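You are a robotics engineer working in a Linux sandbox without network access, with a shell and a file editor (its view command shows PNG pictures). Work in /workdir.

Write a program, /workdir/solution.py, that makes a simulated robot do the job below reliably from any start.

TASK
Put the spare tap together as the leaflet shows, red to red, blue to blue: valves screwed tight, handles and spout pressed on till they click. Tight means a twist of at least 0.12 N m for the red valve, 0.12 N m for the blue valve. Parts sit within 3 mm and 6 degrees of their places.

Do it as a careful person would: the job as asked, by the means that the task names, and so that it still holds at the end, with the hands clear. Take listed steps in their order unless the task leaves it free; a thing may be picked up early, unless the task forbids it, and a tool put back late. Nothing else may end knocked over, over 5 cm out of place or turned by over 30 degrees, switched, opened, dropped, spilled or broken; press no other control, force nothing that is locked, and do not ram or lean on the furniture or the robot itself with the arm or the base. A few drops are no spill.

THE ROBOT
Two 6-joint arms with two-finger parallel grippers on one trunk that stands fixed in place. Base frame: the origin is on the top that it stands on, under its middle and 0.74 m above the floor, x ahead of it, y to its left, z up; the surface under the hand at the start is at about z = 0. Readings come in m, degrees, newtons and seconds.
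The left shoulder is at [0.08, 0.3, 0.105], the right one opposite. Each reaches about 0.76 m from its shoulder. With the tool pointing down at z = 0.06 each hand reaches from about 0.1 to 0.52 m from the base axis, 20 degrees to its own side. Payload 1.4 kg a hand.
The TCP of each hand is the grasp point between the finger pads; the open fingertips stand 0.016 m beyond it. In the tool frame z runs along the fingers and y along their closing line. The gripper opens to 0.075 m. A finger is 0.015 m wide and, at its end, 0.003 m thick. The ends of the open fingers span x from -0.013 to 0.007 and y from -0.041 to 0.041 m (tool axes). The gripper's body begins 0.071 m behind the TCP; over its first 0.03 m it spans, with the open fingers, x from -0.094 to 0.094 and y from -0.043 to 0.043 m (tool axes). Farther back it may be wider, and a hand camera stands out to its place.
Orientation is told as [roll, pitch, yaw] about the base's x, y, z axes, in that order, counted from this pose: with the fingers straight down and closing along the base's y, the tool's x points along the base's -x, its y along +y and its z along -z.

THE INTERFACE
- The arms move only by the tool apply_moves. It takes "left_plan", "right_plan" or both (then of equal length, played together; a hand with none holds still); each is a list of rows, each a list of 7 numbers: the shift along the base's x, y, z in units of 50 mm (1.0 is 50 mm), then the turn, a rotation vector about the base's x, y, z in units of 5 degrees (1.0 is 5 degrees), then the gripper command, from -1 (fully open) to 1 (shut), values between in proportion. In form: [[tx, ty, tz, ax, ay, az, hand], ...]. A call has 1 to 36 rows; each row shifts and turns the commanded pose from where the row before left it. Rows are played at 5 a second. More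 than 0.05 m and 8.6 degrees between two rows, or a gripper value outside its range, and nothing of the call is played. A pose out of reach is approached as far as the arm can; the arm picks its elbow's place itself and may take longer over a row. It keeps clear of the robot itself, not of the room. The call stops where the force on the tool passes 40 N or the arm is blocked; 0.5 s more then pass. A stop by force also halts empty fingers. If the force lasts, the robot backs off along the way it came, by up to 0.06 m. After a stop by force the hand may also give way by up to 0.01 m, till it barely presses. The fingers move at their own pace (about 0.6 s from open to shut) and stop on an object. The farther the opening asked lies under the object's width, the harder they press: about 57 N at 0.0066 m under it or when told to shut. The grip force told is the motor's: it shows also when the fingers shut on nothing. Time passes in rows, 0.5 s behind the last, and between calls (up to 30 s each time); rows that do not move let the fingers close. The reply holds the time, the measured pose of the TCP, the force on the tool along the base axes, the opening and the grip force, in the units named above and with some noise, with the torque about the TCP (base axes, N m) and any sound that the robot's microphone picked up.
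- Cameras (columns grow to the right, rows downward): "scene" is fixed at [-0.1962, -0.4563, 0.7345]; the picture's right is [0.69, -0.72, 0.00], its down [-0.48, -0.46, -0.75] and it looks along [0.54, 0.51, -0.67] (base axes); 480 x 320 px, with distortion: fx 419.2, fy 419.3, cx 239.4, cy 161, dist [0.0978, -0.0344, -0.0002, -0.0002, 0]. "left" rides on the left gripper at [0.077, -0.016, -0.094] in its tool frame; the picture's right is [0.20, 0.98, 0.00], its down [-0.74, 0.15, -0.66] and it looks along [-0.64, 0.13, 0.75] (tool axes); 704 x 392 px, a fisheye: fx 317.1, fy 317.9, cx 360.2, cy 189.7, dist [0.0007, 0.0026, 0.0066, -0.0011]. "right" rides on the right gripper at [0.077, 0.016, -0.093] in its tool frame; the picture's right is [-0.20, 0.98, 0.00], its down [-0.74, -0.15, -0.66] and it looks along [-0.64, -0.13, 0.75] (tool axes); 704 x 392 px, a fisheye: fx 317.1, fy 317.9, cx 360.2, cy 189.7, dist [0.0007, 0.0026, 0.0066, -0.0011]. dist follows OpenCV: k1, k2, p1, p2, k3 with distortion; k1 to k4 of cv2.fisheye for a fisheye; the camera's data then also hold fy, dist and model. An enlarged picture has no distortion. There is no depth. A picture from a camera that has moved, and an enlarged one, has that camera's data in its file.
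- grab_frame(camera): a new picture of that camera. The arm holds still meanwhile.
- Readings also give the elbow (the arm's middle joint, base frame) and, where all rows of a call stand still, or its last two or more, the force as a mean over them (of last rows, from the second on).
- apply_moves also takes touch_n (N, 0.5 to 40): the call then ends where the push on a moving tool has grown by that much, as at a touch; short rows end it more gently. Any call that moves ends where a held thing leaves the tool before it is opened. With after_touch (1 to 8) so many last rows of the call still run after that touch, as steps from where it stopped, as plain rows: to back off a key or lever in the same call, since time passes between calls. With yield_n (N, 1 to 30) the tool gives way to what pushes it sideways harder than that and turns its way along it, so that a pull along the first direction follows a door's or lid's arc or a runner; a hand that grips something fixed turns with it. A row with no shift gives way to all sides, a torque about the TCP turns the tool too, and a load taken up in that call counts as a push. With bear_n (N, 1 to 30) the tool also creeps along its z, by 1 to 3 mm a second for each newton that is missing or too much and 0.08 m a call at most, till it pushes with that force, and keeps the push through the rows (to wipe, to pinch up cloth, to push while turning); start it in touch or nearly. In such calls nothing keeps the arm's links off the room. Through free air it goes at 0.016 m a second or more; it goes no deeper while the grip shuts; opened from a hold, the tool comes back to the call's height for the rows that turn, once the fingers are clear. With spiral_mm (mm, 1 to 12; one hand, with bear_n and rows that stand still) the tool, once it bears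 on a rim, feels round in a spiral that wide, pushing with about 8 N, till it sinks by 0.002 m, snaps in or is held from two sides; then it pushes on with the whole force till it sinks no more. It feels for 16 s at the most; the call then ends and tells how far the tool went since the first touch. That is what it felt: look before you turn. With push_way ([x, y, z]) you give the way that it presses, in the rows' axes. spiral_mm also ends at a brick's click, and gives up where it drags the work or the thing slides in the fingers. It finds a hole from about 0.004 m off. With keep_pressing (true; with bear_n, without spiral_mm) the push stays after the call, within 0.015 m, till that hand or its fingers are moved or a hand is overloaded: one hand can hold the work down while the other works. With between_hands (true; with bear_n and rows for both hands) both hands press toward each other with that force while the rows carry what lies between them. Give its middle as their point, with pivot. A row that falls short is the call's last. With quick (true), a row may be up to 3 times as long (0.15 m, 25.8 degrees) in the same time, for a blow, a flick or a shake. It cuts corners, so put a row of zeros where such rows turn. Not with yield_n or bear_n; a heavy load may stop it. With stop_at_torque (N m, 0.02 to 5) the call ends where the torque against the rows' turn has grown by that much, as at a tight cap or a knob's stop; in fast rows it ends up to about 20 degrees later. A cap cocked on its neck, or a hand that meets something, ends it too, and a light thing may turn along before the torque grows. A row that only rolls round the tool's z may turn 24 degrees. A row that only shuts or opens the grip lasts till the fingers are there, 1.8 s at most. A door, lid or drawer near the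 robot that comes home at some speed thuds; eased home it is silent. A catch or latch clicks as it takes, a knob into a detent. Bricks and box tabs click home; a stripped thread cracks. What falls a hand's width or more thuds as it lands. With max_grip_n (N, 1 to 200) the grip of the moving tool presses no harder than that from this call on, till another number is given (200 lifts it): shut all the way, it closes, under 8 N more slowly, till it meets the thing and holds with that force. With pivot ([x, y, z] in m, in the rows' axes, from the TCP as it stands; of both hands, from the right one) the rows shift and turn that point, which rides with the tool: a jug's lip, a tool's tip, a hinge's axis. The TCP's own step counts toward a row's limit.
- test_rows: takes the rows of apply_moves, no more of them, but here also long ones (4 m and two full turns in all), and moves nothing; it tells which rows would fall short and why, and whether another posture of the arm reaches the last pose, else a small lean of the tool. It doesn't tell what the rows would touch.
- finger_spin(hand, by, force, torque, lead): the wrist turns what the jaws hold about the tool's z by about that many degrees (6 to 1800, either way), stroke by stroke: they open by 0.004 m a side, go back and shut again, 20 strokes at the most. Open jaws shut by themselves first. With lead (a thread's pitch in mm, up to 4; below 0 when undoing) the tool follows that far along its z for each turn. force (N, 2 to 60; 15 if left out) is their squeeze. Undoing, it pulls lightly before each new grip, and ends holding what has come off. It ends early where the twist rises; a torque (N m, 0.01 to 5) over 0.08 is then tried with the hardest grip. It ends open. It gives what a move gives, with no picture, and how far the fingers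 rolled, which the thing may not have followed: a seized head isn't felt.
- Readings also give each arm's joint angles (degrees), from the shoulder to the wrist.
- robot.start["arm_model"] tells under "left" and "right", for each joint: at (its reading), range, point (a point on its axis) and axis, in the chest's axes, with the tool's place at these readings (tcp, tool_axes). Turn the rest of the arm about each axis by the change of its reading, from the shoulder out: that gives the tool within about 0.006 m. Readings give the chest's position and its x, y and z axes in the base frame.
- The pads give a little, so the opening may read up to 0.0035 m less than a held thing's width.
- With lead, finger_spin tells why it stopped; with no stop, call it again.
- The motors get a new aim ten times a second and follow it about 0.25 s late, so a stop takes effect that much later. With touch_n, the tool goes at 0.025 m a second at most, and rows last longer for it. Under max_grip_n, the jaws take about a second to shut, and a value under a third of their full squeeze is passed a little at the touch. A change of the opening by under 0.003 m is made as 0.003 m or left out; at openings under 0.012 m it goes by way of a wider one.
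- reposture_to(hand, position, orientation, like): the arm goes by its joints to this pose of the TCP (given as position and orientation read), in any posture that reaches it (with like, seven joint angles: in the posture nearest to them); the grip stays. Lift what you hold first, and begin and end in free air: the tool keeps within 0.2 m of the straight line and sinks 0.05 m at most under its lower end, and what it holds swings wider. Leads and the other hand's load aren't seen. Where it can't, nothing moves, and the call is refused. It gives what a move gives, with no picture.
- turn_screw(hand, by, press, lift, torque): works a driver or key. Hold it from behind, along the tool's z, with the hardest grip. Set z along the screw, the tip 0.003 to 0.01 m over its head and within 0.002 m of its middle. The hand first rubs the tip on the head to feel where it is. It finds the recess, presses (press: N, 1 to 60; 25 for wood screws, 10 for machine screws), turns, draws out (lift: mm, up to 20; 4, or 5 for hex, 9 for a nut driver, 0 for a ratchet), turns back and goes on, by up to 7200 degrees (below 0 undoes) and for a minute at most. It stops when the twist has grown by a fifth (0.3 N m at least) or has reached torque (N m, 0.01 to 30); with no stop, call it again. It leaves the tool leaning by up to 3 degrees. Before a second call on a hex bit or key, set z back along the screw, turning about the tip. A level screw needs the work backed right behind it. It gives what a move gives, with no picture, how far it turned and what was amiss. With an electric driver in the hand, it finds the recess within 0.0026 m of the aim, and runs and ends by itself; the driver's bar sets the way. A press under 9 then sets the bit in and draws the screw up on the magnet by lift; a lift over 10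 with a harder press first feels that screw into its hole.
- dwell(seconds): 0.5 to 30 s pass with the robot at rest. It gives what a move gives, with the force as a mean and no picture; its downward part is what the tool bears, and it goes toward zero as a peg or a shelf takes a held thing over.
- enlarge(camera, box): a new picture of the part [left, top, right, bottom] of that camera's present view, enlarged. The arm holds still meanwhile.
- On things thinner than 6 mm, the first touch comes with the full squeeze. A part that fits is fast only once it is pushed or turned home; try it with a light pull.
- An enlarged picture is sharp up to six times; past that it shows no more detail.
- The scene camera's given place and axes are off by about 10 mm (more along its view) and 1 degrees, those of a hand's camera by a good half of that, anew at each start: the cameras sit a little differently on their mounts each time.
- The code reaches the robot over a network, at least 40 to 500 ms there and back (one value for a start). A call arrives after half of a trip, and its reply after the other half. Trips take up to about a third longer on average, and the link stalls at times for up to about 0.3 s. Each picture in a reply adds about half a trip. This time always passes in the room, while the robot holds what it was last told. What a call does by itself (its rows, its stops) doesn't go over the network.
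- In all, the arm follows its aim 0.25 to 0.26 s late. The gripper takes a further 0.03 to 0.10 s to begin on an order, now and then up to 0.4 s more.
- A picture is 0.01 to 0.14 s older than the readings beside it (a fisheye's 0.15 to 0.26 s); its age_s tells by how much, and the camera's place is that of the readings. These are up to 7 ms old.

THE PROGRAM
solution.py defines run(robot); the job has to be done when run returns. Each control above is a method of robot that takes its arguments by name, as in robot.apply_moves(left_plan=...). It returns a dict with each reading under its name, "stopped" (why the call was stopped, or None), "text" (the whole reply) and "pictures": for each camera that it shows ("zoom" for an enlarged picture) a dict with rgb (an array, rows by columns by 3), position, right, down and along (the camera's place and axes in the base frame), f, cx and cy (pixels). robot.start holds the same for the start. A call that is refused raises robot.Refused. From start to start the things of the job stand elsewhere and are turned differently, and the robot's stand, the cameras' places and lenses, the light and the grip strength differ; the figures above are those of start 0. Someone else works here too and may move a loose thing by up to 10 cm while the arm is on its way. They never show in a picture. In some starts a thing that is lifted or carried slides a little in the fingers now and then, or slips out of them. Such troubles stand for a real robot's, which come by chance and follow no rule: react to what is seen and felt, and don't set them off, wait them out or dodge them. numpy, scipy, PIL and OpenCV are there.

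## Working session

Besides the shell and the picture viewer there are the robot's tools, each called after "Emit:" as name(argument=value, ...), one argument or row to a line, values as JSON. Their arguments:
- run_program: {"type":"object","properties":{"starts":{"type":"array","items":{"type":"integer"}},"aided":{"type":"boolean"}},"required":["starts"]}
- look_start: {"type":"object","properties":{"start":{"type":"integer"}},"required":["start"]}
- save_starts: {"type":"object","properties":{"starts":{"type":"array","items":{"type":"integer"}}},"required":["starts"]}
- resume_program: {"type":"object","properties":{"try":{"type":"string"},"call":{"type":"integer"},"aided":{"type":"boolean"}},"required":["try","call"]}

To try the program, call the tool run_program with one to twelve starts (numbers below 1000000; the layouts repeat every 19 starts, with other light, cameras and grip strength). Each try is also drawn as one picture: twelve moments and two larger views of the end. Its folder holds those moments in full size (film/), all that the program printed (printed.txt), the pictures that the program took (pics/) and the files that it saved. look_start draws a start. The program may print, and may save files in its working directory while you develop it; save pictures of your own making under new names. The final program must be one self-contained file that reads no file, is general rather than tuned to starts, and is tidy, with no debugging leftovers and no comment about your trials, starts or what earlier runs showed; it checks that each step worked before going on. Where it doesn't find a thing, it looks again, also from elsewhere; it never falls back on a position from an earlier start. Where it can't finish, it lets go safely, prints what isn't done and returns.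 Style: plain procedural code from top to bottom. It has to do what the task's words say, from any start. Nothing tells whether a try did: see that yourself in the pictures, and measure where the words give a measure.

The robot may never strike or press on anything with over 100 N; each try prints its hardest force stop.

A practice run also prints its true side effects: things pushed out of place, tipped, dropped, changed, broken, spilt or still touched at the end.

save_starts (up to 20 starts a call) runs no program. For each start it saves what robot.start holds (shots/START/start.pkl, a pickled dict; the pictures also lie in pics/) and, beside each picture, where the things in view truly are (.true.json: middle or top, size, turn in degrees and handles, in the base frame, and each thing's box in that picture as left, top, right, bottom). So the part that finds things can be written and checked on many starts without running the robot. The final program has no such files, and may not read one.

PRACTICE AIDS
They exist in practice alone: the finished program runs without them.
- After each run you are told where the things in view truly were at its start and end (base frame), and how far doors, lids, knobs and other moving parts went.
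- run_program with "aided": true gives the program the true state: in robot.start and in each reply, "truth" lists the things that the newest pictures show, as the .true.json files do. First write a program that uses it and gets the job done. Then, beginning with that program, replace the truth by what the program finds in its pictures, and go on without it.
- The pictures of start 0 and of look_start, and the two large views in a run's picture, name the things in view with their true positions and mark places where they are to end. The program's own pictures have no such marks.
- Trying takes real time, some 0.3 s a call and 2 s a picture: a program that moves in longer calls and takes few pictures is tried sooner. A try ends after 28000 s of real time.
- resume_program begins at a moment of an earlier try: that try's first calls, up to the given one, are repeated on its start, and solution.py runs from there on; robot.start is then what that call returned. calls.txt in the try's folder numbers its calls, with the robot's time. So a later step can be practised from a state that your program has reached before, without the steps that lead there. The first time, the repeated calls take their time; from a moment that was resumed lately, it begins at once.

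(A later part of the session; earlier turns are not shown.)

```bash
cd /workdir; cat src/f_find.py
```

```text
# ---------------------------------------------------------------- finding the loose things

def tint(cam, colour):
    """How much each pixel looks like brass, red or blue, from 0 to 1."""
    if colour not in cam:
        red, yellow = cam["red"], cam["yellow"]
        value = {"brass": (yellow - 0.5) / 0.25, "red": (red - 0.3 - 0.5 * np.maximum(yellow, 0)) / 0.25,
                 "blue": (-yellow - 0.4 * red - 0.12) / 0.25}[colour]
        cam[colour] = np.clip(value, 0, 1) * ~cam["blind"]
    return cam[colour]


def blobs(cam, mask, z, smallest, largest):
    """Middles at height z of the patches in a mask whose area (square mm) is within the limits."""
    _, _, stats, middles = cv2.connectedComponentsWithStats((mask & ~cam["hidden"]).astype(np.uint8))
    X = on_level(cam, middles[1:], z)
    area = stats[1:, cv2.CC_STAT_AREA] * (norm(X - cam["T"][:3, 3], axis=1) / cam["f"][0] / MM) ** 2
    return [p for p in X[(area > smallest) & (area < largest)] if on_free_table(cam, p)]


def on_free_table(cam, p):
    u, v = np.clip(project(cam, p).round().astype(int), 0, np.array(cam["hidden"].shape[::-1]) - 1)
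    return (GRID[0] < p[:2]).all() and (p[:2] < GRID[1]).all() and unit(p - cam["T"][:3, 3])[2] < -0.35 \
        and not cam["taken"][v, u]


def mark_taken(job, cam):
    """Notes the pixels in which no loose part is to be expected: the leaflet and the robot's feet."""
    cam["taken"] = np.zeros(cam["hidden"].shape, bool)
    if "leaflet" in job["things"]:
        cam["taken"] |= model_mask(cam, LEAFLET, job["things"]["leaflet"], 0)
    cam["taken"] |= model_mask(cam, [lathe((0, 0, 0), [(55, 0), (55, 70)]), lathe((0, 0, 0), [(25, 0), (25, 400)])], np.eye(4))
    for hand in HANDS:
        cam["taken"] |= model_mask(cam, [box((0, 0, 0), (33, 102, 3)), lathe((0, 0, 0), [(36, 0), (36, 120)])], frame(arm_base(hand)))


def on_its_side(x, y, yaw, lean=6 * DEG):
    """A valve that lies with its middle at x, y and its stem toward yaw."""
    return flat(x, y, yaw, 0.012) @ frame(R=about(1, 90 * DEG + lean)) @ frame([0, 0, -0.031])


def on_table(T, z=0.0):
    return flat(*T[:2, 3], yaw_of(T), z)


def valves_in(cam):
    body = [(0, y, z) for y in (-6, 0, 6) for z in (9, 16, 23, 30)] + [(0, 0, z) for z in range(41, 61, 3)]
    beside = [(0, y, z) for y in (-9, 9) for z in (46, 52, 58)] + [(0, y, z) for y in (-17, 17) for z in (8, 28)]
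    points = np.array(body + beside + [(0, 0, -6), (0, 0, 68)]) * MM
    weights = np.r_[np.ones(len(body)), -np.ones(len(beside) + 2)] / len(body)
    marks = np.array([(x, y, z) for x in (-6, 0) for y in (-6, 0, 6) for z in (1, 3, 36)]) * MM
    shifts, yaws = np.arange(-14, 15, 2) * MM, np.arange(0, 360, 10) * DEG
    brass = cv2.morphologyEx((tint(cam, "brass") > 0.5).astype(np.uint8), cv2.MORPH_CLOSE, np.ones((3, 3))) > 0
    found = []
    for p in blobs(cam, brass, 0.012, 150, 1500):
        T = on_its_side(*np.meshgrid(p[0] + shifts, p[1] + shifts, yaws)).reshape(-1, 4, 4)
        score = sample(tint(cam, "brass"), project(cam, apply(T, points))) @ weights
        at_marks = project(cam, apply(T, marks))
        marked = {colour: sample(tint(cam, colour), at_marks).mean(1) for colour in COLOURS}
        k = (score + 0.5 * np.maximum(*marked.values())).argmax()
        colour = max(COLOURS, key=lambda c: marked[c][k])
        if score[k] > 0.45:
            found.append({"T": T[k], "colour": colour, "score": score[k] * min(1.0, 0.2 + 4 * marked[colour][k])})
    return found


def handles_in(cam):
    found = []
    for colour in COLOURS:
        for p in blobs(cam, tint(cam, colour) > 0.5, 0.026, 90, 480):
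            around = project(cam, p + 0.016 * about(2, np.arange(0, 360, 15) * DEG)[..., 0])
            if sample(tint(cam, "brass") + tint(cam, colour), around).mean() < 0.06:
                score, T = max((slide(cam, HANDLE, flat(*p[:2], yaw), 2) for yaw in np.arange(0, 90, 9) * DEG),
                               key=lambda pair: pair[0])
                found.append({"T": on_table(T), "colour": colour, "score": 0.4 + score})
    return found


def shrouds_in(cam):
    """Looks for the dark hole in a shroud's top, with bare grey table round about."""
    circle = about(2, np.arange(0, 360, 22.5) * DEG)[..., 0]
    width = int(0.016 * cam["f"][0] / max(cam["T"][2, 3] - 0.027, 0.05)) | 1
    light = cv2.GaussianBlur(cam["light"], (0, 0), width / 14)
    hollow = cv2.morphologyEx(light, cv2.MORPH_BLACKHAT, cv2.getStructuringElement(cv2.MORPH_ELLIPSE, (width, width)))
    v, u = np.nonzero((hollow > 0.25) & (light == cv2.erode(light, np.ones((5, 5)))) & ~cam["hidden"])
    steps = np.arange(-3, 4) * MM
    nearby = np.stack(np.meshgrid(steps, steps, 0), -1).reshape(-1, 1, 3)
    found = []
    for p in on_level(cam, np.c_[u, v], 0.027):
        if not on_free_table(cam, p):
            continue
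        hole, top = (sample(cam["light"], project(cam, p + nearby + r * circle)) for r in (0.003, 0.008))
        contrast = np.percentile(top, 30, axis=1) - hole.mean(1)
        p = p + nearby[contrast.argmax(), 0]
        around = project(cam, np.vstack([p + r * circle for r in (0.011, 0.03, 0.04)]))
        light, red, yellow = (sample(cam[name], around) for name in ("light", "red", "yellow"))
        grey = (np.abs(red) < 0.12) & (np.abs(yellow) < 0.15)
        bare = shows({"hidden": cam["hidden"] | cam["taken"]}, around[16:])
        bare |= bare.sum() < 12
        even = np.abs(light[16:] - np.median(light[16:][bare])) < 0.25
        if contrast.max() > 0.2 and grey[:16].mean() > 0.7 and (grey[16:] & even)[bare].mean() > 0.55:
            score, T = slide(cam, SHROUD, flat(*p[:2]), 2)
            found.append({"T": flat(*p[:2]), "colour": None, "score": min(contrast.max(), 0.6) + score})
    return [one for one in found if one is max((other for other in found if apart(one["T"], other["T"]) < 0.02),
                                               key=lambda other: other["score"])]


FINDERS = {"valve": valves_in, "handle": handles_in, "shroud": shrouds_in}
MIDDLES = {"valve": frame([0, 0, 0.031]), "handle": frame([0, 0, 0.014]), "shroud": frame([0, 0, 0.014]),
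           "spout": frame([0.04, 0, 0.07])}
COLOURS = ("red", "blue")


def agreed(job, cams, kind):
    """The things of one kind on which the pictures agree, the surest first; what lies in line with another kind counts less."""
    others, seen = [solid for name, T in job["parts"].items() if kind_of(name) != kind for solid in part_blocks(kind_of(name), T)], []
    for cam in cams:
        for one in FINDERS[kind](cam):
            at = one["T"] @ MIDDLES[kind]
            if room_to(fixtures(job), at[None, :3, 3], 0.0) > 0:
                doubtful = kind == "shroud" and room_to(others, np.linspace(at[:3, 3], cam["T"][:3, 3], 100), 0.0) < 0.008
                seen.append({**one, "at": at, "score": one["score"] * (0.5 if doubtful else 1)})
    found = []
    while seen:
        best = max(seen, key=lambda one: one["score"])
        same = [one for one in seen if apart(one["at"], best["at"]) < 0.025]
        seen = [one for one in seen if apart(one["at"], best["at"]) >= 0.025]
        views = sum(shows(cam, project(cam, best["at"][:3, 3] + 0.02 * np.r_[np.eye(3), -np.eye(3)])).all()
                    and on_free_table(cam, best["at"][:3, 3]) for cam in cams)
        votes = sum(one["score"] for one in same if one["colour"] == best["colour"])
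        middle = np.average([one["at"][:3, 3] for one in same], 0, [one["score"] ** 2 for one in same])
        found.append({**best, "T": shifted(best["T"], middle - best["at"][:3, 3]),
                      "score": votes / (max(views, len(same)) + 1) ** 0.7})
    return sorted(found, key=lambda one: -one["score"])


def find_board(job, cams, model):
    """How surely there is a wooden block other than the tap's board that lies flat, and its pose."""
    half, tried = model[0]["half"], [(0.0, np.eye(4))]
    for cam in cams:
        for T in boards(cam, half[:2], 2 * half[2], 3):
            if room_to(fixtures(job), raised(T, 0.01)[None, :3, 3], 0.0) > 0.02 and on_free_table(cam, T[:3, 3]):
                for turn in (0, np.pi)[:len(model)]:
                    fitted, quality, _ = fit([cam], model, T @ flat(0, 0, turn), ON_TABLE, (7, 5, 3, 1.5))
                    tried.append((quality * in_view(cam, model, fitted) ** 0.5, on_table(fitted)))
    scores = [sum(q ** 4 for q, B in tried if apart(A, B) < 0.015) * quality for quality, A in tried]
    return tried[np.argmax(scores)]


def breed(poses, points, play, fitness):
    """Varies the fittest of many poses less and less, keeping the lowest of their points on the table or, by play, just off it."""
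    for spread in (1, 0.5, 0.35, 0.25, 0.17, 0.12, 0.08):
        chance = CHANCE.normal(size=(2, len(poses), 3)) * spread
        poses = frame(poses[:, :3, 3] + 0.035 * chance[0], rot(22 * DEG * chance[1]) @ poses[:, :3, :3])
        low = apply(poses, points)[..., 2].min(1)
        poses[:, 2, 3] += np.clip(low, play[0], play[1] if spread < 1 else play[0]) - low
        poses = np.resize(poses[np.argsort(-fitness(poses))[:int(300 * spread)]], poses.shape)
    return poses[:4]


HOLDER_CORNERS = HOLDER[0]["half"] * list(product((-1, 1), repeat=3))


def toppled_guesses(job, cams):
    """Poses of a holder that stands on an end or a side, or leans, whose outline covers the wood that nothing else accounts for."""
    half, cells = HOLDER[0]["half"], [(np.arange(n) + 0.5) * 2 / n - 1 for n in (10, 4, 2)]
    axes, skin = zip(*((k, p) for k in range(3) for p in product(*cells[:k], (-1, 1), *cells[k + 1:])))
    skin, normals = half * skin, np.diag((10, 4, 2) / half)[list(axes)]
    known = placed(TAP[:1], job["tap"]) + (placed(FILTER_BLOCK, job["things"]["kit"]) if "kit" in job["things"] else [])
    maps = []
    for cam in cams:
        wood = is_wood(cam) - 1.0 * ((cam["yellow"] < 0.1) | (cam["red"] < 0.04))
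        wood = cv2.GaussianBlur(wood * ~(cam["hidden"] | cam["taken"] | model_mask(cam, known, np.eye(4), 12)), (0, 0), 3)
        maps += [(cam, wood)] * int((wood > 0.8).sum() > 600)

    def fitness(poses):
        covered = 0
        for cam, wood in maps:
            sight, uv = (inv(poses) @ cam["T"][:, 3])[:, None, :3] - skin, project(cam, apply(poses, skin))
            covered += (np.abs((sight * normals).sum(-1)) / norm(sight, axis=-1) ** 3 * sample(wood, uv) * shows(cam, uv)).sum(1)
        return covered * (1 - np.abs(poses[:, 2, :3]).min(1))

    for (cam, wood), axis in product(maps, (0, 1)):
        places = on_level(cam, CHANCE.choice(np.argwhere(wood.T > 0.8), 3000), 0.1)
        poses = frame(places, about(2, CHANCE.random(3000) * np.pi) @ about(axis, 90 * DEG))
        yield breed(poses, HOLDER_CORNERS, (0, 0), fitness)[0] @ inv(HOLDER[0]["T"])


def find_toppled_holder(cams, guesses):
    """How surely there is a holder near one of these poses that rests on an edge, and its pose."""
    tried = []
    for guess, cam in product(guesses, cams):
        if in_view(cam, HOLDER[:1], guess) > 0.3:
            T, quality, _ = fit_anyhow(cam, HOLDER[:1], guess, 16)
            low = apply(T @ HOLDER[0]["T"], HOLDER_CORNERS)[:, 2].min()
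            tried.append((quality * in_view(cam, HOLDER[:1], T) ** 0.5 - 5 * abs(low) - np.abs(T[2, :3]).min(), raised(T, -low)))
    return max(tried, key=lambda pair: pair[0], default=(0.0, None))


def find_holder(job, cams, before):
    """The pose of the holder, flat or toppled, whichever agrees better with the pictures, or None."""
    flat_quality, lying = find_board(job, cams, HOLDER)
    guesses = [] if before is None or stands(before) else [before]
    quality, toppled = find_toppled_holder(cams, guesses + (list(toppled_guesses(job, cams)) if len(cams) > 1 and flat_quality < 0.65 else []))
    dbg("holder flat/toppled", round(flat_quality, 2), round(quality, 2))
    if flat_quality > max(0.58, quality - 0.02):
        return lying
    return toppled if quality > 0.4 else None


ON_TABLE = [0.02, 0.02, 0.003, 0.7 * DEG, 0.7 * DEG, 8 * DEG]


def find_leaflet(cams):
    """The pose of the leaflet's easel: paper that is lighter and warmer than what lies round it."""
    rim = [(0, y, 0, 1) for y in np.linspace(-0.19, 0.19, 10)]
    rim += [(s, side * 0.209, -side, 0) for side in (-1, 1) for s in np.linspace(0.02, 0.2, 6)]
    slope = np.array([0.5, 0, 0.866])
    edge, inward = (np.array([s * slope + [0, y, 0] for s, y in pairs])
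                    for pairs in ([r[:2] for r in rim], [(r[3], r[2]) for r in rim]))
    T = flat(*np.meshgrid(np.arange(0.36, 0.58, 0.008), np.arange(-0.45, 0.5, 0.008), np.arange(-9, 10, 3) * DEG)).reshape(-1, 4, 4)
    score = 0
    for cam in cams:
        paper = cv2.dilate(cam["light"] + 2 * np.minimum(cam["yellow"], 0.12), np.ones((3, 3)))
        a, b = (project(cam, apply(T, edge + s * inward)) for s in (0.008, -0.012))
        score += (np.clip(sample(paper, a) - sample(paper, b), -0.3, 0.3) * (shows(cam, a) & shows(cam, b))).sum(1)
    return on_table(fit(cams, LEAFLET, T[score.argmax()], ON_TABLE, (7, 5, 3))[0])


SPOUT_HOLE = frame([-0.07, 0, 0.027])


def flipped(holder):
    """The four poses of the holder that fill the same room."""
    return holder @ HOLDER[0]["T"] @ frame(R=[np.eye(3), *(about(axis, np.pi) for axis in range(3))]) @ inv(HOLDER[0]["T"])


def find_spout(cams, holder):
    """The spout that sticks in the hole at one end of its holder; where that has toppled, the outlet hangs down to the table."""
    poses = (flipped(holder)[:, None] @ SPOUT_HOLE @ turns(10)).reshape(-1, 4, 4)
    outlets = apply(poses, SPOUT_LINE[-1:])[:, 0, 2]
    poses = poses[(outlets > 0) & (outlets < outlets[outlets > 0].min() + 0.035)]
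    cams = [{**cam, "screen": placed(HOLDER[:1], holder) * (not stands(holder))} for cam in cams if in_view(cam, HOLDER, holder) > 0.4]
    return spout_among(cams, poses, 6 if stands(holder) else 12)


def spout_among(cams, poses, reach):
    """The spout's best fit near any of these poses, and its quality."""
    scores = [sum(slide(cam, SPOUT, T, reach)[0] ** 2 for cam in cams) for T in poses]
    fits = [fit(cams, SPOUT, T, [0.005, 0.005, 0.002, 2 * DEG, 2 * DEG, 8 * DEG], (5, 3.5, 2.5)) for T in poses[np.argsort(scores)[-10:]]]
    return max(fits, key=lambda found: found[1])[:2]


def fixtures(job):
    """Obstacles for the tap, the holder and the other job's kit."""
    things, blocks = job["things"], [block(job["tap"], TAP_BOARD)]
    if "holder" in things:
        blocks.append(block(things["holder"] @ HOLDER[0]["T"], HOLDER[0]["half"], 0.0, 0.008 * (not stands(things["holder"]))))
    if "kit" in things:
        blocks += [block(things["kit"] @ flat(*at), half) for at, half in KIT]
    return blocks


KIT = [((0, 0), (0.075, 0.035, 0.027)), ((-0.04, 0), (0.012, 0.012, 0.063)), ((-0.13, 0), (0.016, 0.016, 0.023)),
       ((0.027, -0.032, 60 * DEG), (0.046, 0.013, 0.17)), ((0.05, 0.375), (0.21, 0.3, 0.105)), ((0.25, 0.26), (0.12, 0.3, 0.27))]
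```

```bash
cd /workdir; cat src/g_plan.py
```

```text
# ---------------------------------------------------------------- the parts, and how to hold them

FINGER_OUTLINE = np.array([(7, 0, -25), (7, 0, 0), (6, 0, 16), (-6, 0, 17), (-14, 0, 0), (-34, 0, -25)]) * MM


def leaning(lean, turn=0.0):
    """A tool that points down a part's axis and closes along its y, then leans about y."""
    return about(1, lean * DEG) @ DOWN @ about(2, turn * DEG)


def finger_rim(R):
    t = np.linspace(0, 1, 20)[:, None]
    return np.vstack([a + t * (b - a) for a, b in zip(FINGER_OUTLINE[:-1], FINGER_OUTLINE[1:])]) @ R.T


def grasp_list(rows):
    """Tool frames in a part's frame, with the opening to come with, the width held, a drawback, and whether it can seat the part."""
    return dict(zip(("tool", "opening", "width", "cost", "seats"), map(np.array, zip(*rows))))


def some(grasps, which):
    return {key: column[which] for key, column in grasps.items()}


def joined(*lists):
    return {key: np.concatenate([grasps[key] for grasps in lists]) for key in lists[0]}


def tips_height(tool, opening):
    x, y, z, place = np.moveaxis(tool[..., 2, :], -1, 0)
    return place + 0.0167 * z - 0.006 * np.abs(x) - (opening / 2 + 0.002) * np.abs(y)


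def valve_grasps():
    """On the hexagon, or else, to get a valve out of a corner, on its thread or stem, with one finger brushing it, or end to end."""
    rows, lying = [], on_its_side(0, 0, 0)
    holds = ((0.0203, 1, 0.022, 0.0), (0.0152, -1, 0.019, 0.2), (0.0385, 1, 0.007, 0.4), (0.049, 1, 0.007, 0.6))
    for (edge, way, width, drawback), lean, turn, roll, spare in product(
            holds, (-45, -50, -55, -60, -65, -70, -80, -90, -100, -110, -120, -130), (0, 180), (0, -12, 12, -24, 24), (2, 4, 7, 11)):
        R, opening = leaning(lean, turn), width + 2 * spare * MM
        rim = finger_rim(R)
        for depth in np.arange(0.0095, 0.003, -0.001):
            x = depth - rim[:, 0].max()
            tool = flat(0, 0, roll * DEG) @ frame([x, 0, edge - way * (way * rim[np.abs(rim[:, 0] + x) < 0.012, 2]).min()], R)
            if tips_height(lying @ tool, opening) > 0.0015:
                cost = drawback + abs(roll) / 50 + 2 / spare - 0.18 + (0.0095 - depth) * 60
                rows.append((tool, opening, width, cost, drawback == 0 and lean > -85 and abs(roll) < 20))
                if spare == 4 and lean % 10 == 0:
                    rows += [(tool @ frame([0, side * (0.0035 + width / 10), 0]), opening, width, cost + 0.9, False) for side in (-1, 1)]
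                break
    for lean, turn, shift in product((0, -12, 12, -24, 24), (0, 180), (0, -0.003, 0.003)):
        tool = flat(0, shift, 90 * DEG) @ upright_grasp(lean, 1.5, 9) @ flat(0, 0, turn * DEG)
        rows.append((inv(lying) @ tool, 0.074, 0.062, 0.5 + abs(shift) * 80, False))
    return grasp_list(rows)


def upright_grasp(lean, lowest, middle):
    """From above, the fingertips down to one height and the pads centred on the axis at another."""
    R = leaning(lean)
    rim = finger_rim(R)
    z = lowest * MM - rim[:, 2].min()
    level = rim[np.abs(rim[:, 2] + z - middle * MM) < 0.001, 0]
    return frame([-(level.min() + level.max()) / 2, 0, z], R)


def upright_grasps(turn, lowest, middle, width, openings):
    return grasp_list((flat(0, 0, turn * DEG) @ upright_grasp(lean, lowest, middle), opening, width,
                       (lean / 35) ** 2 + 0.3 * k, True)
                      for lean in (0, -10, 10, -20, 20, -30, 30, -35, 35, -40, 40) for k, opening in enumerate(openings))


def overturned_grasps(turn, lowest, middle, width, openings):
    """On a shroud or handle that lies upside down."""
    return grasp_list((frame([0, 0, 0.027], about(2, turn * DEG) @ about(1, np.pi)) @ upright_grasp(lean, lowest, middle), opening, width,
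                       0.3 * k, False) for lean in (0, -20, 20, -30, 30, -35, 35, -40, 40, -45, 45) for k, opening in enumerate(openings))


def shroud_grasps():
    on_side = grasp_list((frame([0, 0, 0.011], leaning(side * lean)) @ frame([0.002, 0, -0.004]), opening, 0.038, 0.3 * k, False)
                         for lean in range(50, 131, 5) for side in (-1, 1) for k, opening in enumerate((0.066, 0.052)))
    return joined(upright_grasps(0, 4, 9, 0.038, (0.066, 0.052)), on_side, overturned_grasps(0, 8, 17, 0.038, (0.066, 0.052)))


def handle_grasps():
    on_knobs = grasp_list((flat(0, 0, 45 * DEG) @ frame([side * 0.016, 0, 0.0174], leaning(side * lean)) @ frame([0.002, 0, -0.005]),
                           0.064, 0.045, 0.4, False) for lean in range(30, 111, 10) for side in (-1, 1))
    return joined(upright_grasps(45, 11, 19, 0.026, (0.056, 0.044)), on_knobs, overturned_grasps(45, 14.5, 21, 0.024, (0.05, 0.04)))


def spout_grasps():
    """On the rising tube, so that a push goes straight down the spigot, with the camera beside the bow, where it sees the collar;
    or with the fingertips alone, for a spout that lies on the table."""
    standing = grasp_list((frame([0, 0, z * MM], about(2, side * turn * DEG) @ leaning(lean)) @ frame([0.004, 0, -0.003]),
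                           0.046, 0.018, ((lean - 15) / 30) ** 2 + abs(z - 55) / 100 + max(turn - 120, 0) / 60, True)
                          for z, lean, turn, side in product((35, 50, 65, 80), (0, 10, 20, 25, 30, 40), range(70, 151, 10), (-1, 1)))
    lying = grasp_list((frame([0, 0, z * MM], about(2, side * turn * DEG) @ leaning(way * lean)) @ frame([0, 0, -0.0105 - abs(turn - 90) * 1e-4]),
                        0.04, 0.018, 1 + abs(turn - 90) / 100, lean < 70 and way > 0)
                       for z, lean, turn, side, way in product((35, 55, 70, 78), (45, 50, 55, 60, 75, 90, 105, 120), (60, 75, 90, 105, 120),
                                                               (-1, 1), (-1, 1)))
    grasps = joined(standing, lying)
    balls = np.vstack([hand_balls(hand, 0.046) for hand in HANDS])
    X = apply(np.stack([backed(grasps["tool"], d) for d in (0, 0.02, 0.04)], 1), balls[:, :3])
    room = room_to(part_blocks("spout", np.eye(4)), X, balls[:, 3]).min(1)
    return some({**grasps, "cost": grasps["cost"] + np.maximum(1 - room / 0.008, 0)}, room > 0.003)


def bow_grasps():
    """On the top of the bow of a spout that lies, with the camera over the outlet, from where it sees the collar."""
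    return grasp_list((frame([0.05, 0, 0.0828], about(1, along * DEG)) @ frame([-0.05, 0, 0], about(2, side * turn * DEG) @ leaning(lean))
                       @ frame([0, 0, -0.0105 - abs(turn - 90) * 1e-4]), 0.04, 0.018, abs(turn - 90) / 60 + abs(lean - 85) / 60 + abs(along - 95) / 100, False)
                      for along, lean, turn, side in product((60, 75, 90, 105), (70, 80, 90, 100), (70, 80, 90, 100, 110), (-1, 1)))


def turns(step):
    return flat(0, 0, np.arange(0, 360, step) * DEG)


def balls_of(points):
    return np.array(points, float) * MM


def part_blocks(kind, T):
    if kind == "valve":
        return [drum(T, 9.5, 0, 16), drum(T, 13.5, 16, 19), drum(T, 11.5, 19, 37), drum(T, 3.5, 37, 62)]
    if kind == "shroud":
        return [drum(T, 19.5, 0, 27)]
    if kind == "handle":
        return [drum(T, 11.8, 0, 27)] + [rod(*apply(T, np.array([(x, y, 19), (-x, -y, 19)]) * MM), 0.005) for x, y in ((24, 0), (0, 24))]
    line = apply(T, SPOUT_LINE)
    return [rod(a, b, 0.01) for a, b in zip(line[:-1], line[1:])]


SPOUT_LINE = np.array([(0, 0, 0)] + [(50 - 50 * np.cos(a), 0, 83 + 50 * np.sin(a))
                                     for a in np.linspace(0, np.pi, 7)] + [(100, 0, 74)]) * MM
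THREAD, PITCH = 0.006, 0.002
KINDS = {
    "valve": {
        "model": VALVE, "rolls": (0, 20, 40), "grasps": valve_grasps(), "seat": 0.06, "way_in": 0.03, "mouths": (0.016,),
        "pick_turns": turns(360), "seat_turns": turns(10), "radius": 0.03, "rests": ((96, 0), (0, 0)),
        "balls": balls_of([(0, 0, 8, 9), (0, 0, 18, 13), (0, 0, 28, 11), (0, 0, 45, 4), (0, 0, 58, 4)])},
    "shroud": {
        "model": SHROUD, "rolls": (0,), "grasps": shroud_grasps(), "seat": 0.076, "way_in": 0.052, "mouths": (0.046, 0.021),
        "pick_turns": turns(15), "seat_turns": turns(15), "radius": 0.024, "rests": ((0, 0), (95, 0), (180, 0)),
        "releases": ((0, 0, 0), (20, 0, 0.2), (35, 0, 0.5), (88, 0, 1.5), (95, 0, 1.6), (104, 0, 1.9), (180, 0, 3)),
        "balls": balls_of([(x, y, z, 8) for x, y in ((12, 0), (-12, 0), (0, 12), (0, -12)) for z in (7, 20)])},
    "handle": {
        "model": HANDLE, "rolls": (0,), "grasps": handle_grasps(), "seat": 0.1065, "way_in": 0.026, "mouths": (0.0155,),
        "pick_turns": turns(90), "seat_turns": turns(90), "radius": 0.03, "rests": ((0, 0), (55, 45), (168, 45), (180, 0)),
        "releases": ((0, -45, 0), (18, -45, 0.15), (55, -45, 0.8), (72, -45, 1.0), (84, -45, 1.5), (180, -45, 3)),
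        "balls": balls_of([(0, 0, 10, 11)] + [(x, y, 19, 6) for x, y in ((23, 0), (-23, 0), (0, 23), (0, -23))])},
    "spout": {
        "model": SPOUT, "rolls": (0,), "grasps": spout_grasps(), "seat": 0.082, "way_in": 0.032, "mouths": (0.023,),
        "pick_turns": turns(360), "seat_turns": turns(360), "radius": 0.08, "rests": ((90, 90), (90, -90)),
        "balls": np.vstack([np.c_[np.linspace(a, b, 3 + 3 * (a[2] == 0)), [0.011] * (3 + 3 * (a[2] == 0))] for a, b in zip(SPOUT_LINE[:-1], SPOUT_LINE[1:])]
                           + [balls_of([(0, 0, -14, 7)])])},
}


def kind_of(name):
    return name.split()[-1]


def stands(T):
    return T[2, 2] > 0.95


def middle_of(name, T):
    return (T @ MIDDLES[kind_of(name)])[:3, 3]


def lowest_point(kind, T):
    return min(apply(T, outline(KINDS[kind]["model"], apply(inv(T), eye), 0.002)[0])[:, 2].min() for eye in 9 * np.eye(3)[:2])


def resting(kind, tilt, spin):
    """A part that is spun about its axis, then tilted, and touches the table, its middle over the origin."""
    T = frame(R=about(1, tilt * DEG) @ about(2, spin * DEG)) @ inv(MIDDLES[kind])
    return raised(T, -lowest_point(kind, T))


def post(tap, name):
    """The foot of the post on which a part belongs, turned as the part has to be."""
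    return tap @ {"red": flat(0, 0.078), "blue": flat(0, -0.078), "spout": flat(0, 0, np.pi)}[name.split()[0]]


def seat(tap, name):
    return post(tap, name) @ frame([0, 0, KINDS[kind_of(name)]["seat"]])


# The tap's board is fixed in the room: the wall is this far behind it; the sill and the pane are this far to its right, and this high.
BACK_WALL = 0.405
WINDOW = ((0.665, 0.145), (0.785, 2.0))


def present_poses(job):
    return job["parts"] | {arm["load"]: tool_of(arm) @ arm["held"] for arm in job["arms"].values() if arm["load"]}


def scenery(job, without=None):
    """Everything on the table, but for one part."""
    tap = job["tap"]
    blocks = fixtures(job) + [drum(tap, 16, 0, 82), rod(*apply(tap, [(0, -0.07, 0.045), (0, 0.07, 0.045)]), 0.01)]
    blocks += [drum(post(tap, colour), radius, 0, top) for colour in COLOURS for radius, top in ((20, 76), (27, 30))]
    blocks += [drum(np.eye(4), 50, 0, 70), drum(np.eye(4), 25, 0, 900), block(flat(tap[0, 3] + BACK_WALL + 0.5, 0), (0.5, 2, 2))]
    blocks += [block(flat(0, tap[1, 3] - distance - 0.5), (2, 0.5, height)) for distance, height in WINDOW]
    blocks += [block(job["things"]["leaflet"] @ frame([0.075, 0, 0.132], about(1, 30 * DEG)) @ frame([0.05, 0, 0]), (0.052, 0.212, 0.155))]
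    for name, T in present_poses(job).items():
        if name != without:
            blocks += part_blocks(kind_of(name), T) + [block(T @ frame([0.05, 0, 0.095]), (0.04, 0, 0.025), 0.0, 0.008)] * (name == "spout")
    return blocks


def other_hand(hand):
    return HANDS[hand == "left"]


def mirrored(hand, degrees):
    """A posture that is given for the right arm."""
    return np.array(degrees) * DEG * ([1] * 6 if hand == "right" else [-1, 1, 1, 1, -1, -1])


PARKED = (-58, -38, 103, 82, 24, 111)


def obstacles(job, hand, without=None, other_posture=None):
    """What one arm has to keep clear of: the scenery and the other arm, parked unless its posture is given."""
    other = other_hand(hand)
    shoulder, elbow, wrist, tool = chain(other, mirrored(other, PARKED) if other_posture is None else other_posture)
    return scenery(job, without) + [
        drum(frame(arm_base(other)), 50, 0, 70), rod(shoulder, elbow, 0.055), rod(elbow, wrist, 0.055),
        rod(wrist, tool[:3, 3], 0.07), rod(*apply(tool, [(-0.07, 0, -0.09), (0.085, 0, -0.1)]), 0.055)]


def ease(arm, tools, gaps, blocks):
    """How well a hand gets through each sequence of tool frames: up to 2, and -9 where it doesn't."""
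    q = motor_posture(arm, tools)
    room = joint_room(q).min(-1)
    ok = (room > 1 * DEG) & (np.abs(np.diff(q, axis=-2)).max((-1, -2), initial=0) < 40 * DEG)
    score, gaps = np.full(room.shape, -9.0), np.broadcast_to(gaps, room.shape)
    for gap in np.unique(gaps[ok]):
        these = ok & (gaps == gap)
        clear = np.concatenate([clearance(arm, chunk, hand_balls(arm["hand"], gap), blocks, True).min(-1)
                                for chunk in np.array_split(q[these], these.sum() // 200 + 1)])
        roomy = 1.5 * np.sqrt(np.clip(clear / 0.01, 0, 1)) + 0.5 * np.minimum(room[these] / (8 * DEG), 1)
        score[these] = np.where(clear > -0.004, roomy + 700 * np.minimum(clear, 0), -9)
    return score


STAND_OFF, LIFT = 0.04, 0.03


def pick_ease(arm, grasps, poses, blocks, floor=0.0):
    """For each pose of a part and each grasp: how well it can be taken or put down, the fingertips staying above a floor."""
    tools = poses[:, None] @ grasps["tool"]
    ways = np.stack([backed(tools, STAND_OFF), backed(tools, 0.018), tools, raised(tools, LIFT - 0.004)], -3)
    return np.where(tips_height(tools, grasps["opening"]) > floor, ease(arm, ways, grasps["opening"], blocks), -9)


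def seat_ease(arm, kind, grasps, poses, blocks):
    way_in = KINDS[kind]["way_in"]
    tools = raised(poses[:, None] @ grasps["tool"], THREAD * (kind == "valve"))
    down = np.stack([raised(tools, way_in), raised(tools, way_in / 2), tools], -3)
    away = np.stack([tools, backed(tools, 0.015), backed(tools, 0.03)], -3)
    return np.minimum(ease(arm, down, grasps["width"], blocks), ease(arm, away, grasps["width"] + 0.016, blocks) + 0.3)


def turning_ease(arm, grasps, pose, ends, blocks):
    """For each end and each grasp: how well the hand gets round with a spout that is turned in its hole."""
    angles = wrap(yaw_of(ends) - yaw_of(pose))[:, None] * np.linspace(0, 1, 8)
    return ease(arm, (pose @ flat(0, 0, angles))[:, None] @ grasps["tool"][:, None], grasps["width"], blocks)


def best_transfer(arm, kind, grasps, pose, ends, blocks, end_ease):
    """The best grasp, with the poses of the part at which it begins and ends; grasps like those that failed count less."""
    starts = pose @ (turns(30) if kind == "valve" and stands(pose) else KINDS[kind]["pick_turns"])
    pick = pick_ease(arm, grasps, starts, blocks, lowest_point(kind, pose) - 0.004 * (kind == "valve"))
    for failed in arm["failed"]:
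        change = inv(failed) @ starts[:, None] @ grasps["tool"]
        pick -= 0.6 * (norm(change[..., :3, 3], axis=-1) < 0.012) * (np.trace(change[..., :3, :3], axis1=-2, axis2=-1) > 2.85)
    shortlist = np.argsort(grasps["cost"] - pick.max(0))[:250]
    shortlist = shortlist[pick.max(0)[shortlist] > -9]
    if not len(shortlist) or not len(ends):
        return {"score": -9}
    pick, grasps = pick[:, None, shortlist], some(grasps, shortlist)
    put = end_ease(grasps)
    if kind == "spout" and stands(pose) and apart(pose, ends[0]) < 0.012:
        put = np.minimum(put, turning_ease(arm, grasps, pose, ends, blocks))
    score = 0.6 * np.minimum(pick, put) + 0.2 * (pick + put) - grasps["cost"]
    i, j, g = np.unravel_index(score.argmax(), score.shape)
    return {**some(grasps, g), "score": score.max(), "hand": arm["hand"], "start": starts[i], "end": ends[j]}


def plan_seating(job, name, seats, choice):
    """The best hand and grasp to bring a part from where it is to one of these poses on the tap."""
    kind, plans = kind_of(name), []
    for arm in job["arms"].values():
        blocks = obstacles(job, arm["hand"], name)
        plans.append(best_transfer(arm, kind, choice, job["parts"][name], seats, blocks,
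                                   lambda grasps: seat_ease(arm, kind, grasps, seats, blocks) - turn_to_go(job, name, seats)[:, None]))
    return {**max(plans, key=lambda plan: plan["score"]), "to_seat": True}


def turn_to_go(job, name, seats):
    """The drawback of standing the spout in its socket so that it has yet to be turned."""
    return (name == "spout") * np.interp(np.abs(yaw_of(inv(seat(job["tap"], name)) @ seats)) / DEG, (0, 10, 180), (0, 0.4, 1.4))


def seating_grasps(kind):
    grasps = some(KINDS[kind]["grasps"], KINDS[kind]["grasps"]["seats"])
    return {**grasps, "cost": grasps["cost"] + (kind == "valve") * np.abs(grasps["tool"][:, 2, 2] + 0.55)}


def releases(kind, pose, spots):
    """Poses at which to let a part go, and their drawbacks: one that has toppled is turned up as far as the hand can lean, just over a spot."""
    if "releases" not in KINDS[kind] or stands(pose):
        return spots, np.zeros(len(spots))
    ways = [(raised(resting(kind, side * tilt, spin), height), cost + 45 * height)
            for (tilt, spin, cost), side, height in product(KINDS[kind]["releases"], (-1, 1), (0, 0.005, 0.012, 0.025))]
    return np.concatenate([spots @ T for T, _ in ways]), np.repeat([cost for _, cost in ways], len(spots))


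def plan_relay(job, name, seats, choice):
    """The best hand and choice of grasp to bring a part to a free spot from which it can be seated."""
    kind, spots, plans, onward = kind_of(name), free_spots(job, name), [], []
    blocks = {hand: obstacles(job, hand, name) for hand in HANDS}
    for hand, arm in job["arms"].items():
        grasps = seating_grasps(kind)
        tools = spots[0] @ grasps["tool"]
        grasps = some(grasps, (tips_height(tools, grasps["opening"]) > 0) & (tools[:, 2, 2] < -0.5))
        grasps = some(grasps, np.argsort(grasps["cost"])[:400 // len(seats)])
        seating = seat_ease(arm, kind, grasps, seats, blocks[hand]) - turn_to_go(job, name, seats)[:, None]
        onward.append((np.minimum(pick_ease(arm, grasps, spots, blocks[hand]), seating.max(0)) - grasps["cost"]).max(1))
    onward = np.max(onward, 0)
    spots = spots[onward > max(onward.max(initial=0) - 0.4, -3)]
    spots, costs = releases(kind, job["parts"][name], spots[::len(spots) // 40 + 1])
    for hand, arm in job["arms"].items():
        plans.append(best_transfer(arm, kind, choice, job["parts"][name], spots, blocks[hand],
                                   lambda grasps: pick_ease(arm, grasps, spots, blocks[hand]) - costs[:, None]))
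    plan = max(plans, key=lambda plan: plan["score"])
    return {**plan, "score": min(plan["score"], onward.max(initial=-9)) - 0.5, "to_seat": False}


def sticks_in(holder, spout):
    """Whether a spout is in its holder, as one that stands lower than the tap has to be."""
    return stands(spout) and spout[2, 3] < 0.05 or holder is not None and any(
        apart(T, spout) < 0.035 and angle_between(T[:3, 2], spout[:3, 2]) < 15 * DEG for T in flipped(holder) @ SPOUT_HOLE)


def props_holder(job, name):
    return name == "spout" and not stands(job["parts"][name]) and sticks_in(job["things"].get("holder"), job["parts"][name])


def seats_for(job, name, awkward=False):
    """The poses that a part may be given on the tap; a spout that has fallen or is held awkwardly is first stood in its socket anyhow."""
    anyhow = name == "spout" and (awkward or not stands(job["parts"][name]))
    return seat(job["tap"], name) @ (turns(20) if anyhow else KINDS[kind_of(name)]["seat_turns"])


def plan_turn(job):
    """The best hand and grasp to turn a spout that stands loose in its socket, all the way to its seat or part of the way."""
    place = seat(job["tap"], "spout")
    to_go = yaw_of(inv(place) @ job["parts"]["spout"])
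    seats = place @ flat(0, 0, np.sign(to_go) * np.arange(0, max(abs(to_go) - 20 * DEG, DEG), 10 * DEG))
    plans = [plan_seating(job, "spout", seats[:1], seating_grasps("spout"))]
    if len(seats) > 1:
        plans.append({**plan_seating(job, "spout", seats[1:], KINDS["spout"]["grasps"]), "to_seat": False})
    return max(plans, key=lambda plan: plan["score"] + 0.3 * plan["to_seat"])


def in_place(job, name):
    return stands(job["parts"][name]) and apart(job["parts"][name], seat(job["tap"], name)) < 0.012


def loose_in_socket(job, name):
    return name == "spout" and in_place(job, name) and name not in job["clicked"]


def plan_transfer(job, name):
    """Chooses hand and grasp to bring a part to its seat or, where none does that well, to a better spot first."""
    kind, seats = kind_of(name), seats_for(job, name)
    if loose_in_socket(job, name):
        plan = plan_turn(job)
    elif props_holder(job, name):
        plan = plan_relay(job, name, seats, bow_grasps())
    else:
        plan = plan_seating(job, name, seats, seating_grasps(kind))
        if plan["score"] < 0.8 and not in_place(job, name):
            plan = max(plan, plan_relay(job, name, seats, KINDS[kind]["grasps"]), key=lambda plan: plan["score"])
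    if plan["score"] < -6:
        raise Trouble(f"no hand can get at the {name}")
    return plan


def free_spots(job, name):
    """Poses in which a part can be put down on open table; for a spout that stands, turned otherwise in its hole."""
    kind, T = kind_of(name), job["parts"][name]
    if name == "spout" and stands(T):
        spots = T @ flat(0, 0, np.outer((-1, 1), np.arange(0, 101, 10)) * DEG)
        free = room_to(scenery(job, name), apply(spots, SPOUT_LINE[3:]), 0.014) > 0.008
        free[:, 0] = True
        return spots[np.minimum.accumulate(free, 1)]
    x, y = (v.ravel() for v in np.meshgrid(np.arange(0.12, 0.45, 0.04), np.arange(-0.48, 0.49, 0.04)))
    blocks = scenery(job, name) + [drum(frame(arm_base(hand)), 95, 0, 100) for hand in HANDS]
    room = room_to(blocks, np.c_[x, y, 0 * x + 0.015][:, None], 0.0)
    free = (room >= min(max(0.055, KINDS[kind]["radius"] + 0.015), np.sort(room)[-8])) & (np.abs(y - job["tap"][1, 3]) < 0.45)
    rest = {"valve": on_its_side(0, 0, 0), "spout": resting("spout", 90, 90 * np.sign(T[2, 1]))}.get(kind, np.eye(4))
    return flat(x[free, None], y[free, None], np.arange(0, 360, 30) * DEG).reshape(-1, 4, 4) @ rest


SPARE_TURN = 30 * DEG


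def plan_strokes(job, name):
    """Chooses a hand, its grasp on a valve in its post at the start of a stroke, the stroke's angle and a way to come by."""
    yaws, plans = np.arange(360, 0, -10) * DEG, []
    place = seat(job["tap"], name)
    for arm, lean in product(job["arms"].values(), (0, -15, 15, -30, 30)):
        blocks = obstacles(job, arm["hand"], name)
        grasps = flat(0, 0, yaws) @ upright_grasp(lean, 21.5, 28)
        turning = ease(arm, np.stack([place @ grasps, raised(place, THREAD) @ grasps], 1), 0.04, blocks)
        for way in np.array([(0, 0, -50), (-35, 0, -10), (35, 0, -10)]) * MM:
            tools = np.stack([raised(place, THREAD) @ grasps @ frame(way * t) for t in (1, 0.5)], 1)
            coming = ease(arm, tools, 0.05, blocks)
            for span in (120, 60):
                worst = np.min([np.roll(turning, -k) for k in range(span // 10 + 4)] + [coming], 0)
                score = worst + span / 200 - abs(lean) / 60 - 0.03 * np.abs(motor_posture(arm, place @ grasps)[:, 5] + span * DEG / 2)
                k = score.argmax()
                plans.append({"score": score[k], "hand": arm["hand"], "tool": grasps[k], "span": span * DEG, "way": way})
    plan = max(plans, key=lambda plan: plan["score"])
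    if plan["score"] < -3:
        raise Trouble(f"no hand has room to turn the {name}")
    return plan


def as_held(arm):
    return grasp_list([(inv(arm["held"]), arm["gap"] + 0.016, arm["gap"], 0.0, True)])


def handiest(arm, poses, score):
    """Of the poses of a held part with a good score, one that is near the arm's present posture."""
    if not len(poses) or score.max() < -3:
        raise Trouble(f"the {arm['load']} can't be put there as it is held")
    return poses[np.argmax(score - 0.1 * np.abs(motor_posture(arm, poses @ inv(arm["held"])) - arm["q"]).max(1))]
```

```bash
cd /workdir; cat src/h_act.py
```

```text
# ---------------------------------------------------------------- moving

def read_pose(reply, hand):
    R = Rotation.from_euler("xyz", reply[hand + "_orientation"], degrees=True).as_matrix()
    return frame(reply[hand + "_position"], R @ DOWN)


def new_job(robot):
    job = {"robot": robot, "arms": {}, "things": {}, "parts": {}, "at_work": None,
           "on_tap": set(), "clicked": set(), "fallen": set(), "doubts": []}
    for hand in HANDS:
        tool = read_pose(robot.start, hand)
        job["arms"][hand] = {"hand": hand, "errors": USUAL_ERRORS, "sightings": [], "q": inverse(hand, tool), "slack": np.zeros(6),
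                             "mount": inv(tool) @ camera_of(robot.start["pictures"][hand])["T"], "opening": OPEN, "load": None,
                             "failed": []}
    note_readings(job, robot.start)
    return job


def note_readings(job, reply):
    for hand, arm in job["arms"].items():
        q = inverse(hand, read_pose(reply, hand))
        arm["slack"] = np.clip(arm["slack"] + (q - arm["q"]) / max(arm["errors"][10], 0.1 * DEG), -1, 1)
        arm.update(q=q, gap=reply[hand + "_finger_gap"], force=np.array(reply[hand + "_wrist_force"]))


def note_sounds(job, reply):
    """Keeps track of whether the part at work has clicked home, or has come out again."""
    for sound in re.findall(r"\b(snap|click|pop)\b", " ".join(re.findall("heard.*", reply["text"]))):
        (job["clicked"].discard if sound == "pop" else job["clicked"].add)(job["at_work"])


def call(job, control, **arguments):
    try:
        reply = getattr(job["robot"], control)(**arguments)
    except job["robot"].Refused as refusal:
        raise Trouble(f"{control} was refused: {refusal}")
    if "left_position" in reply:
        note_readings(job, reply)
    note_sounds(job, reply)
    return reply


def tool_of(arm):
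    return true_tool(arm["hand"], arm["errors"], arm["q"], arm["slack"])


def play(job, paths, pace=1.0, rest=0, **options):
    """Leads the arms through close sequences of postures."""
    plans = {}
    for hand, path in paths.items():
        arm = job["arms"][hand]
        plans[hand] = rows_through(forward(hand, np.vstack([arm["q"], path])), 1 - 2 * arm["opening"] / OPEN, pace)
    count = max(map(len, plans.values())) + rest
    for first in range(0, count, 36):
        rows = {hand + "_plan": (plan + [[0.0] * 6 + plan[-1][6:]] * (count - len(plan)))[first:first + 36] for hand, plan in plans.items()}
        reply = call(job, "apply_moves", **rows, **options)
        if reply["stopped"]:
            return reply
    for hand, path in paths.items():
        arm = job["arms"][hand]
        for left_to_go in arm["q"] - path:
            arm["slack"] = np.where(np.abs(left_to_go) > 1.5 * DEG, np.sign(left_to_go), arm["slack"])
    return reply


def follow(job, arm, tools, pace, rest=0, **options):
    """Leads a hand through a close sequence of true tool frames, the first being where it is."""
    q = motor_posture(arm, tools)
    slack = np.clip(arm["slack"] + (q[1:] - q[0]) / (0.05 * DEG), -1, 1)
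    return play(job, {arm["hand"]: q[1:] + arm["errors"][10] * slack}, pace, rest, **options)


def glide(job, arm, T, pace=0.4, rest=0, **options):
    """Moves a hand straight to where it is truly at T."""
    start = tool_of(arm)
    t = np.linspace(0, 1, int(apart(start, T) / 0.004 + norm(untwist(inv(start) @ T)[3:]) / (2 * DEG)) + 2)[:, None]
    R = rot(t * rvec(T[:3, :3] @ start[:3, :3].T)) @ start[:3, :3]
    return follow(job, arm, frame(start[:3, 3] + t * (T[:3, 3] - start[:3, 3]), R), pace, rest, **options)


def press(job, arm, force, rows, **options):
    """Lets a hand creep straight down till it pushes with that force."""
    ends = forward(arm["hand"], motor_posture(arm, np.array([tool_of(arm), raised(tool_of(arm), -0.01)])))
    way = [float(v) for v in unit(ends[1, :3, 3] - ends[0, :3, 3])]
    still = [[0.0] * 6 + [1 - 2 * arm["opening"] / OPEN]] * rows
    return call(job, "apply_moves", **{arm["hand"] + "_plan": still}, bear_n=force, push_way=way, **options)


GIVE = np.array([0.25, 0.25, 0.35, 5.5, 5.5, 5.5]) * DEG


def bear_down(job, arm, force):
    """Winds each soft joint up by its share, so that the hand pushes down harder by that force, and no more to the side."""
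    levers = (forward(arm["hand"], arm["q"] + 1e-4 * np.eye(6)) - forward(arm["hand"], arm["q"]))[:, 2, 3] / 1e-4
    return play(job, {arm["hand"]: between(arm["q"], arm["q"] - force * levers * GIVE)[1:]}, 0.12, 3)


def settle_at(job, arm, T, within=0.0007):
    """Glides to T, and again while the readings show that the hand has stopped short."""
    for _ in range(4):
        if glide(job, arm, T, rest=2)["stopped"] or apart(tool_of(arm), T) > 0.009:
            raise Trouble(f"the {arm['hand']} hand met something")
        if apart(tool_of(arm), T) < within:
            break


def shift_load(job, arm, way):
    glide(job, arm, shifted(tool_of(arm), way), 0.3, 2)


def settle_load(job, arm, pose):
    """Brings the held part to a pose; what the sticking wrist leaves undone of a turn is made up for by a shift."""
    settle_at(job, arm, pose @ inv(arm["held"]))
    for _ in range(3):
        miss = (pose - tool_of(arm) @ arm["held"])[:3, 3]
        if norm(miss[:2]) > 0.0007:
            shift_load(job, arm, miss)


def set_opening(job, arm, opening, **options):
    arm["opening"] = min(opening, OPEN)
    return call(job, "apply_moves", **{arm["hand"] + "_plan": [[0.0] * 6 + [1 - 2 * arm["opening"] / OPEN]] * 2}, **options)


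def load_balls(arm):
    if arm["load"] is None:
        return hand_balls(arm["hand"], max(arm["gap"], arm["opening"]))
    balls = KINDS[kind_of(arm["load"])]["balls"]
    return hand_balls(arm["hand"], arm["gap"], np.c_[apply(arm["held"], balls[:, :3]), balls[:, 3]])


def travel(job, arm, q):
    """Takes an arm round all known obstacles to a posture, the slower the nearer it is to them."""
    for _ in range(2):
        blocks = obstacles(job, arm["hand"], arm["load"], job["arms"][other_hand(arm["hand"])]["q"])
        corners = find_path(arm, arm["q"], q, load_balls(arm), blocks)
        path = np.vstack([between(a, b, 2 * DEG)[1:] for a, b in zip(corners[:-1], corners[1:])])
        pace = np.interp(clearance(arm, path, load_balls(arm), blocks), (0.015, 0.06), (0.3, 0.8))
        reply = play(job, {arm["hand"]: path}, pace, 3)
        if reply["stopped"]:
            raise Trouble(f"the {arm['hand']} arm was stopped on its way: {reply['stopped']}")
        if np.abs(arm["q"] - q).max() < 4 * DEG:
            return
        dbg("travel missed", arm["q"] / DEG, q / DEG, [c / DEG for c in corners], reply[arm["hand"] + "_joint angles"])
    raise Trouble(f"the {arm['hand']} arm didn't get where it should")


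def make_way(job, hand):
    """Parks the other arm, and gives this one."""
    other = job["arms"][other_hand(hand)]
    if np.abs(other["q"] - mirrored(other["hand"], PARKED)).max() > 6 * DEG:
        travel(job, other, mirrored(other["hand"], PARKED))
    return job["arms"][hand]


# ---------------------------------------------------------------- looking

def look(job, arm):
    reply = call(job, "grab_frame", camera=arm["hand"])
    cam = prepare(camera_of(reply["pictures"][arm["hand"]]))
    cam.update({key: arm[key] for key in ("hand", "q", "slack", "gap")})
    aim_camera(job, cam)
    if "tap" in job:
        mark_taken(job, cam)
    return cam


def look_closer(job, cam, model, T):
    """An enlarged picture of a shape that is in the hand camera's present view."""
    uv = project(cam, apply(T, outline(model, apply(inv(T), cam["T"][:3, 3]), 0.004)[0]))
    size = min(np.ptp(uv, axis=0).max() + 50, 300)
    corner = np.clip((uv.min(0) + uv.max(0) - size) / 2, 0, np.array(cam["hidden"].shape[::-1]) - size)
    reply = call(job, "enlarge", camera=cam["hand"], box=[int(v) for v in np.r_[corner, corner + size]])
    zoom = camera_of(reply["pictures"]["zoom"])
    zoom = {**zoom, "rgb": cv2.resize(zoom["rgb"], None, fx=0.75, fy=0.75, interpolation=cv2.INTER_AREA),
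            "f": zoom["f"] * 0.75, "c": (zoom["c"] + 0.5) * 0.75 - 0.5}
    zoom = prepare(zoom, cam["cast"])
    zoom.update({key: cam[key] for key in ("hand", "q", "slack", "gap")})
    return aim_camera(job, zoom)


def screened(job, cam, without):
    """A picture that knows which things other than one may hide what lies behind them."""
    solids = placed(TAP, job["tap"]) if without != "tap" else []
    for name, model in (("holder", HOLDER[:1]), ("kit", FILTER_BLOCK)):
        if name in job["things"] and name != without:
            solids += placed(model, job["things"][name])
    for name, T in present_poses(job).items():
        if name != without:
            solids += placed(KINDS[kind_of(name)]["model"], T)
    other = job["arms"][other_hand(cam["hand"])]
    return {**cam, "screen": solids + placed(SHUT_HAND, tool_of(other)) * bool(other["load"])}


def refit(cam, model, T, axes, spread, reach, first=(0, 0, 0)):
    """Fits a shape that is near T; spread (mm, degrees) tells how it may have moved along and about the axes."""
    local = inv(axes) @ T
    model, spread = placed(model, local), np.array(spread) * np.repeat([MM, DEG], 3)
    fitted, quality, H = fit([cam], model, slide(cam, model, shifted(axes, first), reach)[1], spread, prior=axes)
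    return fitted @ local, quality, H


def sight_tap(job, cam):
    """The tap's pose in this picture, or None; a good sighting also improves the arm's calibration."""
    view = screened(job, cam, "tap")
    if len(edges_in(view, TAP, job["tap"])[0]) < 110:
        return None
    T, quality, H = refit(view, TAP, job["tap"], job["tap"], (10, 10, 10, 2, 2, 2), 24)
    show(view, TAP, T, quality, job["tap"], job["tap"])
    if quality < 0.45:
        return None
    note_sighting(job, cam, T, H)
    seen = inv(cam["T"]) @ T
    calibrate(job)
    return aim_camera(job, cam)["T"] @ seen


def viewpoint(arm, point, distance, blocks, unlike=(), tilts=(5, 15, 25, 35, 45)):
    """The best posture in which a hand's camera looks at a point, from another side than those in unlike, and its merit."""
    tilt, heading, roll = (v.ravel() * DEG for v in np.meshgrid(tilts, range(0, 360, 30), range(0, 360, 20)))
    R = about(2, heading) @ about(1, np.pi - tilt) @ about(2, roll)
    tools = frame(point - distance * R[..., 2], R @ about(0, -8 * DEG)) @ inv(arm["mount"])
    q = motor_posture(arm, tools)
    ok = joint_room(q) > 3 * DEG
    if not ok.any():
        return None, -9
    q, way, tilt = q[ok], -R[ok, :, 2], tilt[ok]
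    room = clearance(arm, q, hand_balls(arm["hand"], OPEN), blocks)
    sight = room_to(blocks, point + way[:, None] * np.arange(0.06, distance, 0.01)[:, None], 0.0)
    merit = np.minimum(room / 0.03, 1) + np.minimum(sight / 0.03, 1) - tilt - 0.1 * np.abs(q - arm["q"]).max(1) - 9 * (room < 0.015)
    for eye in unlike:
        merit -= 2 * np.maximum(1 - angle_between(way, eye - point) / (35 * DEG), 0)
    return q[merit.argmax()], merit.max()
```

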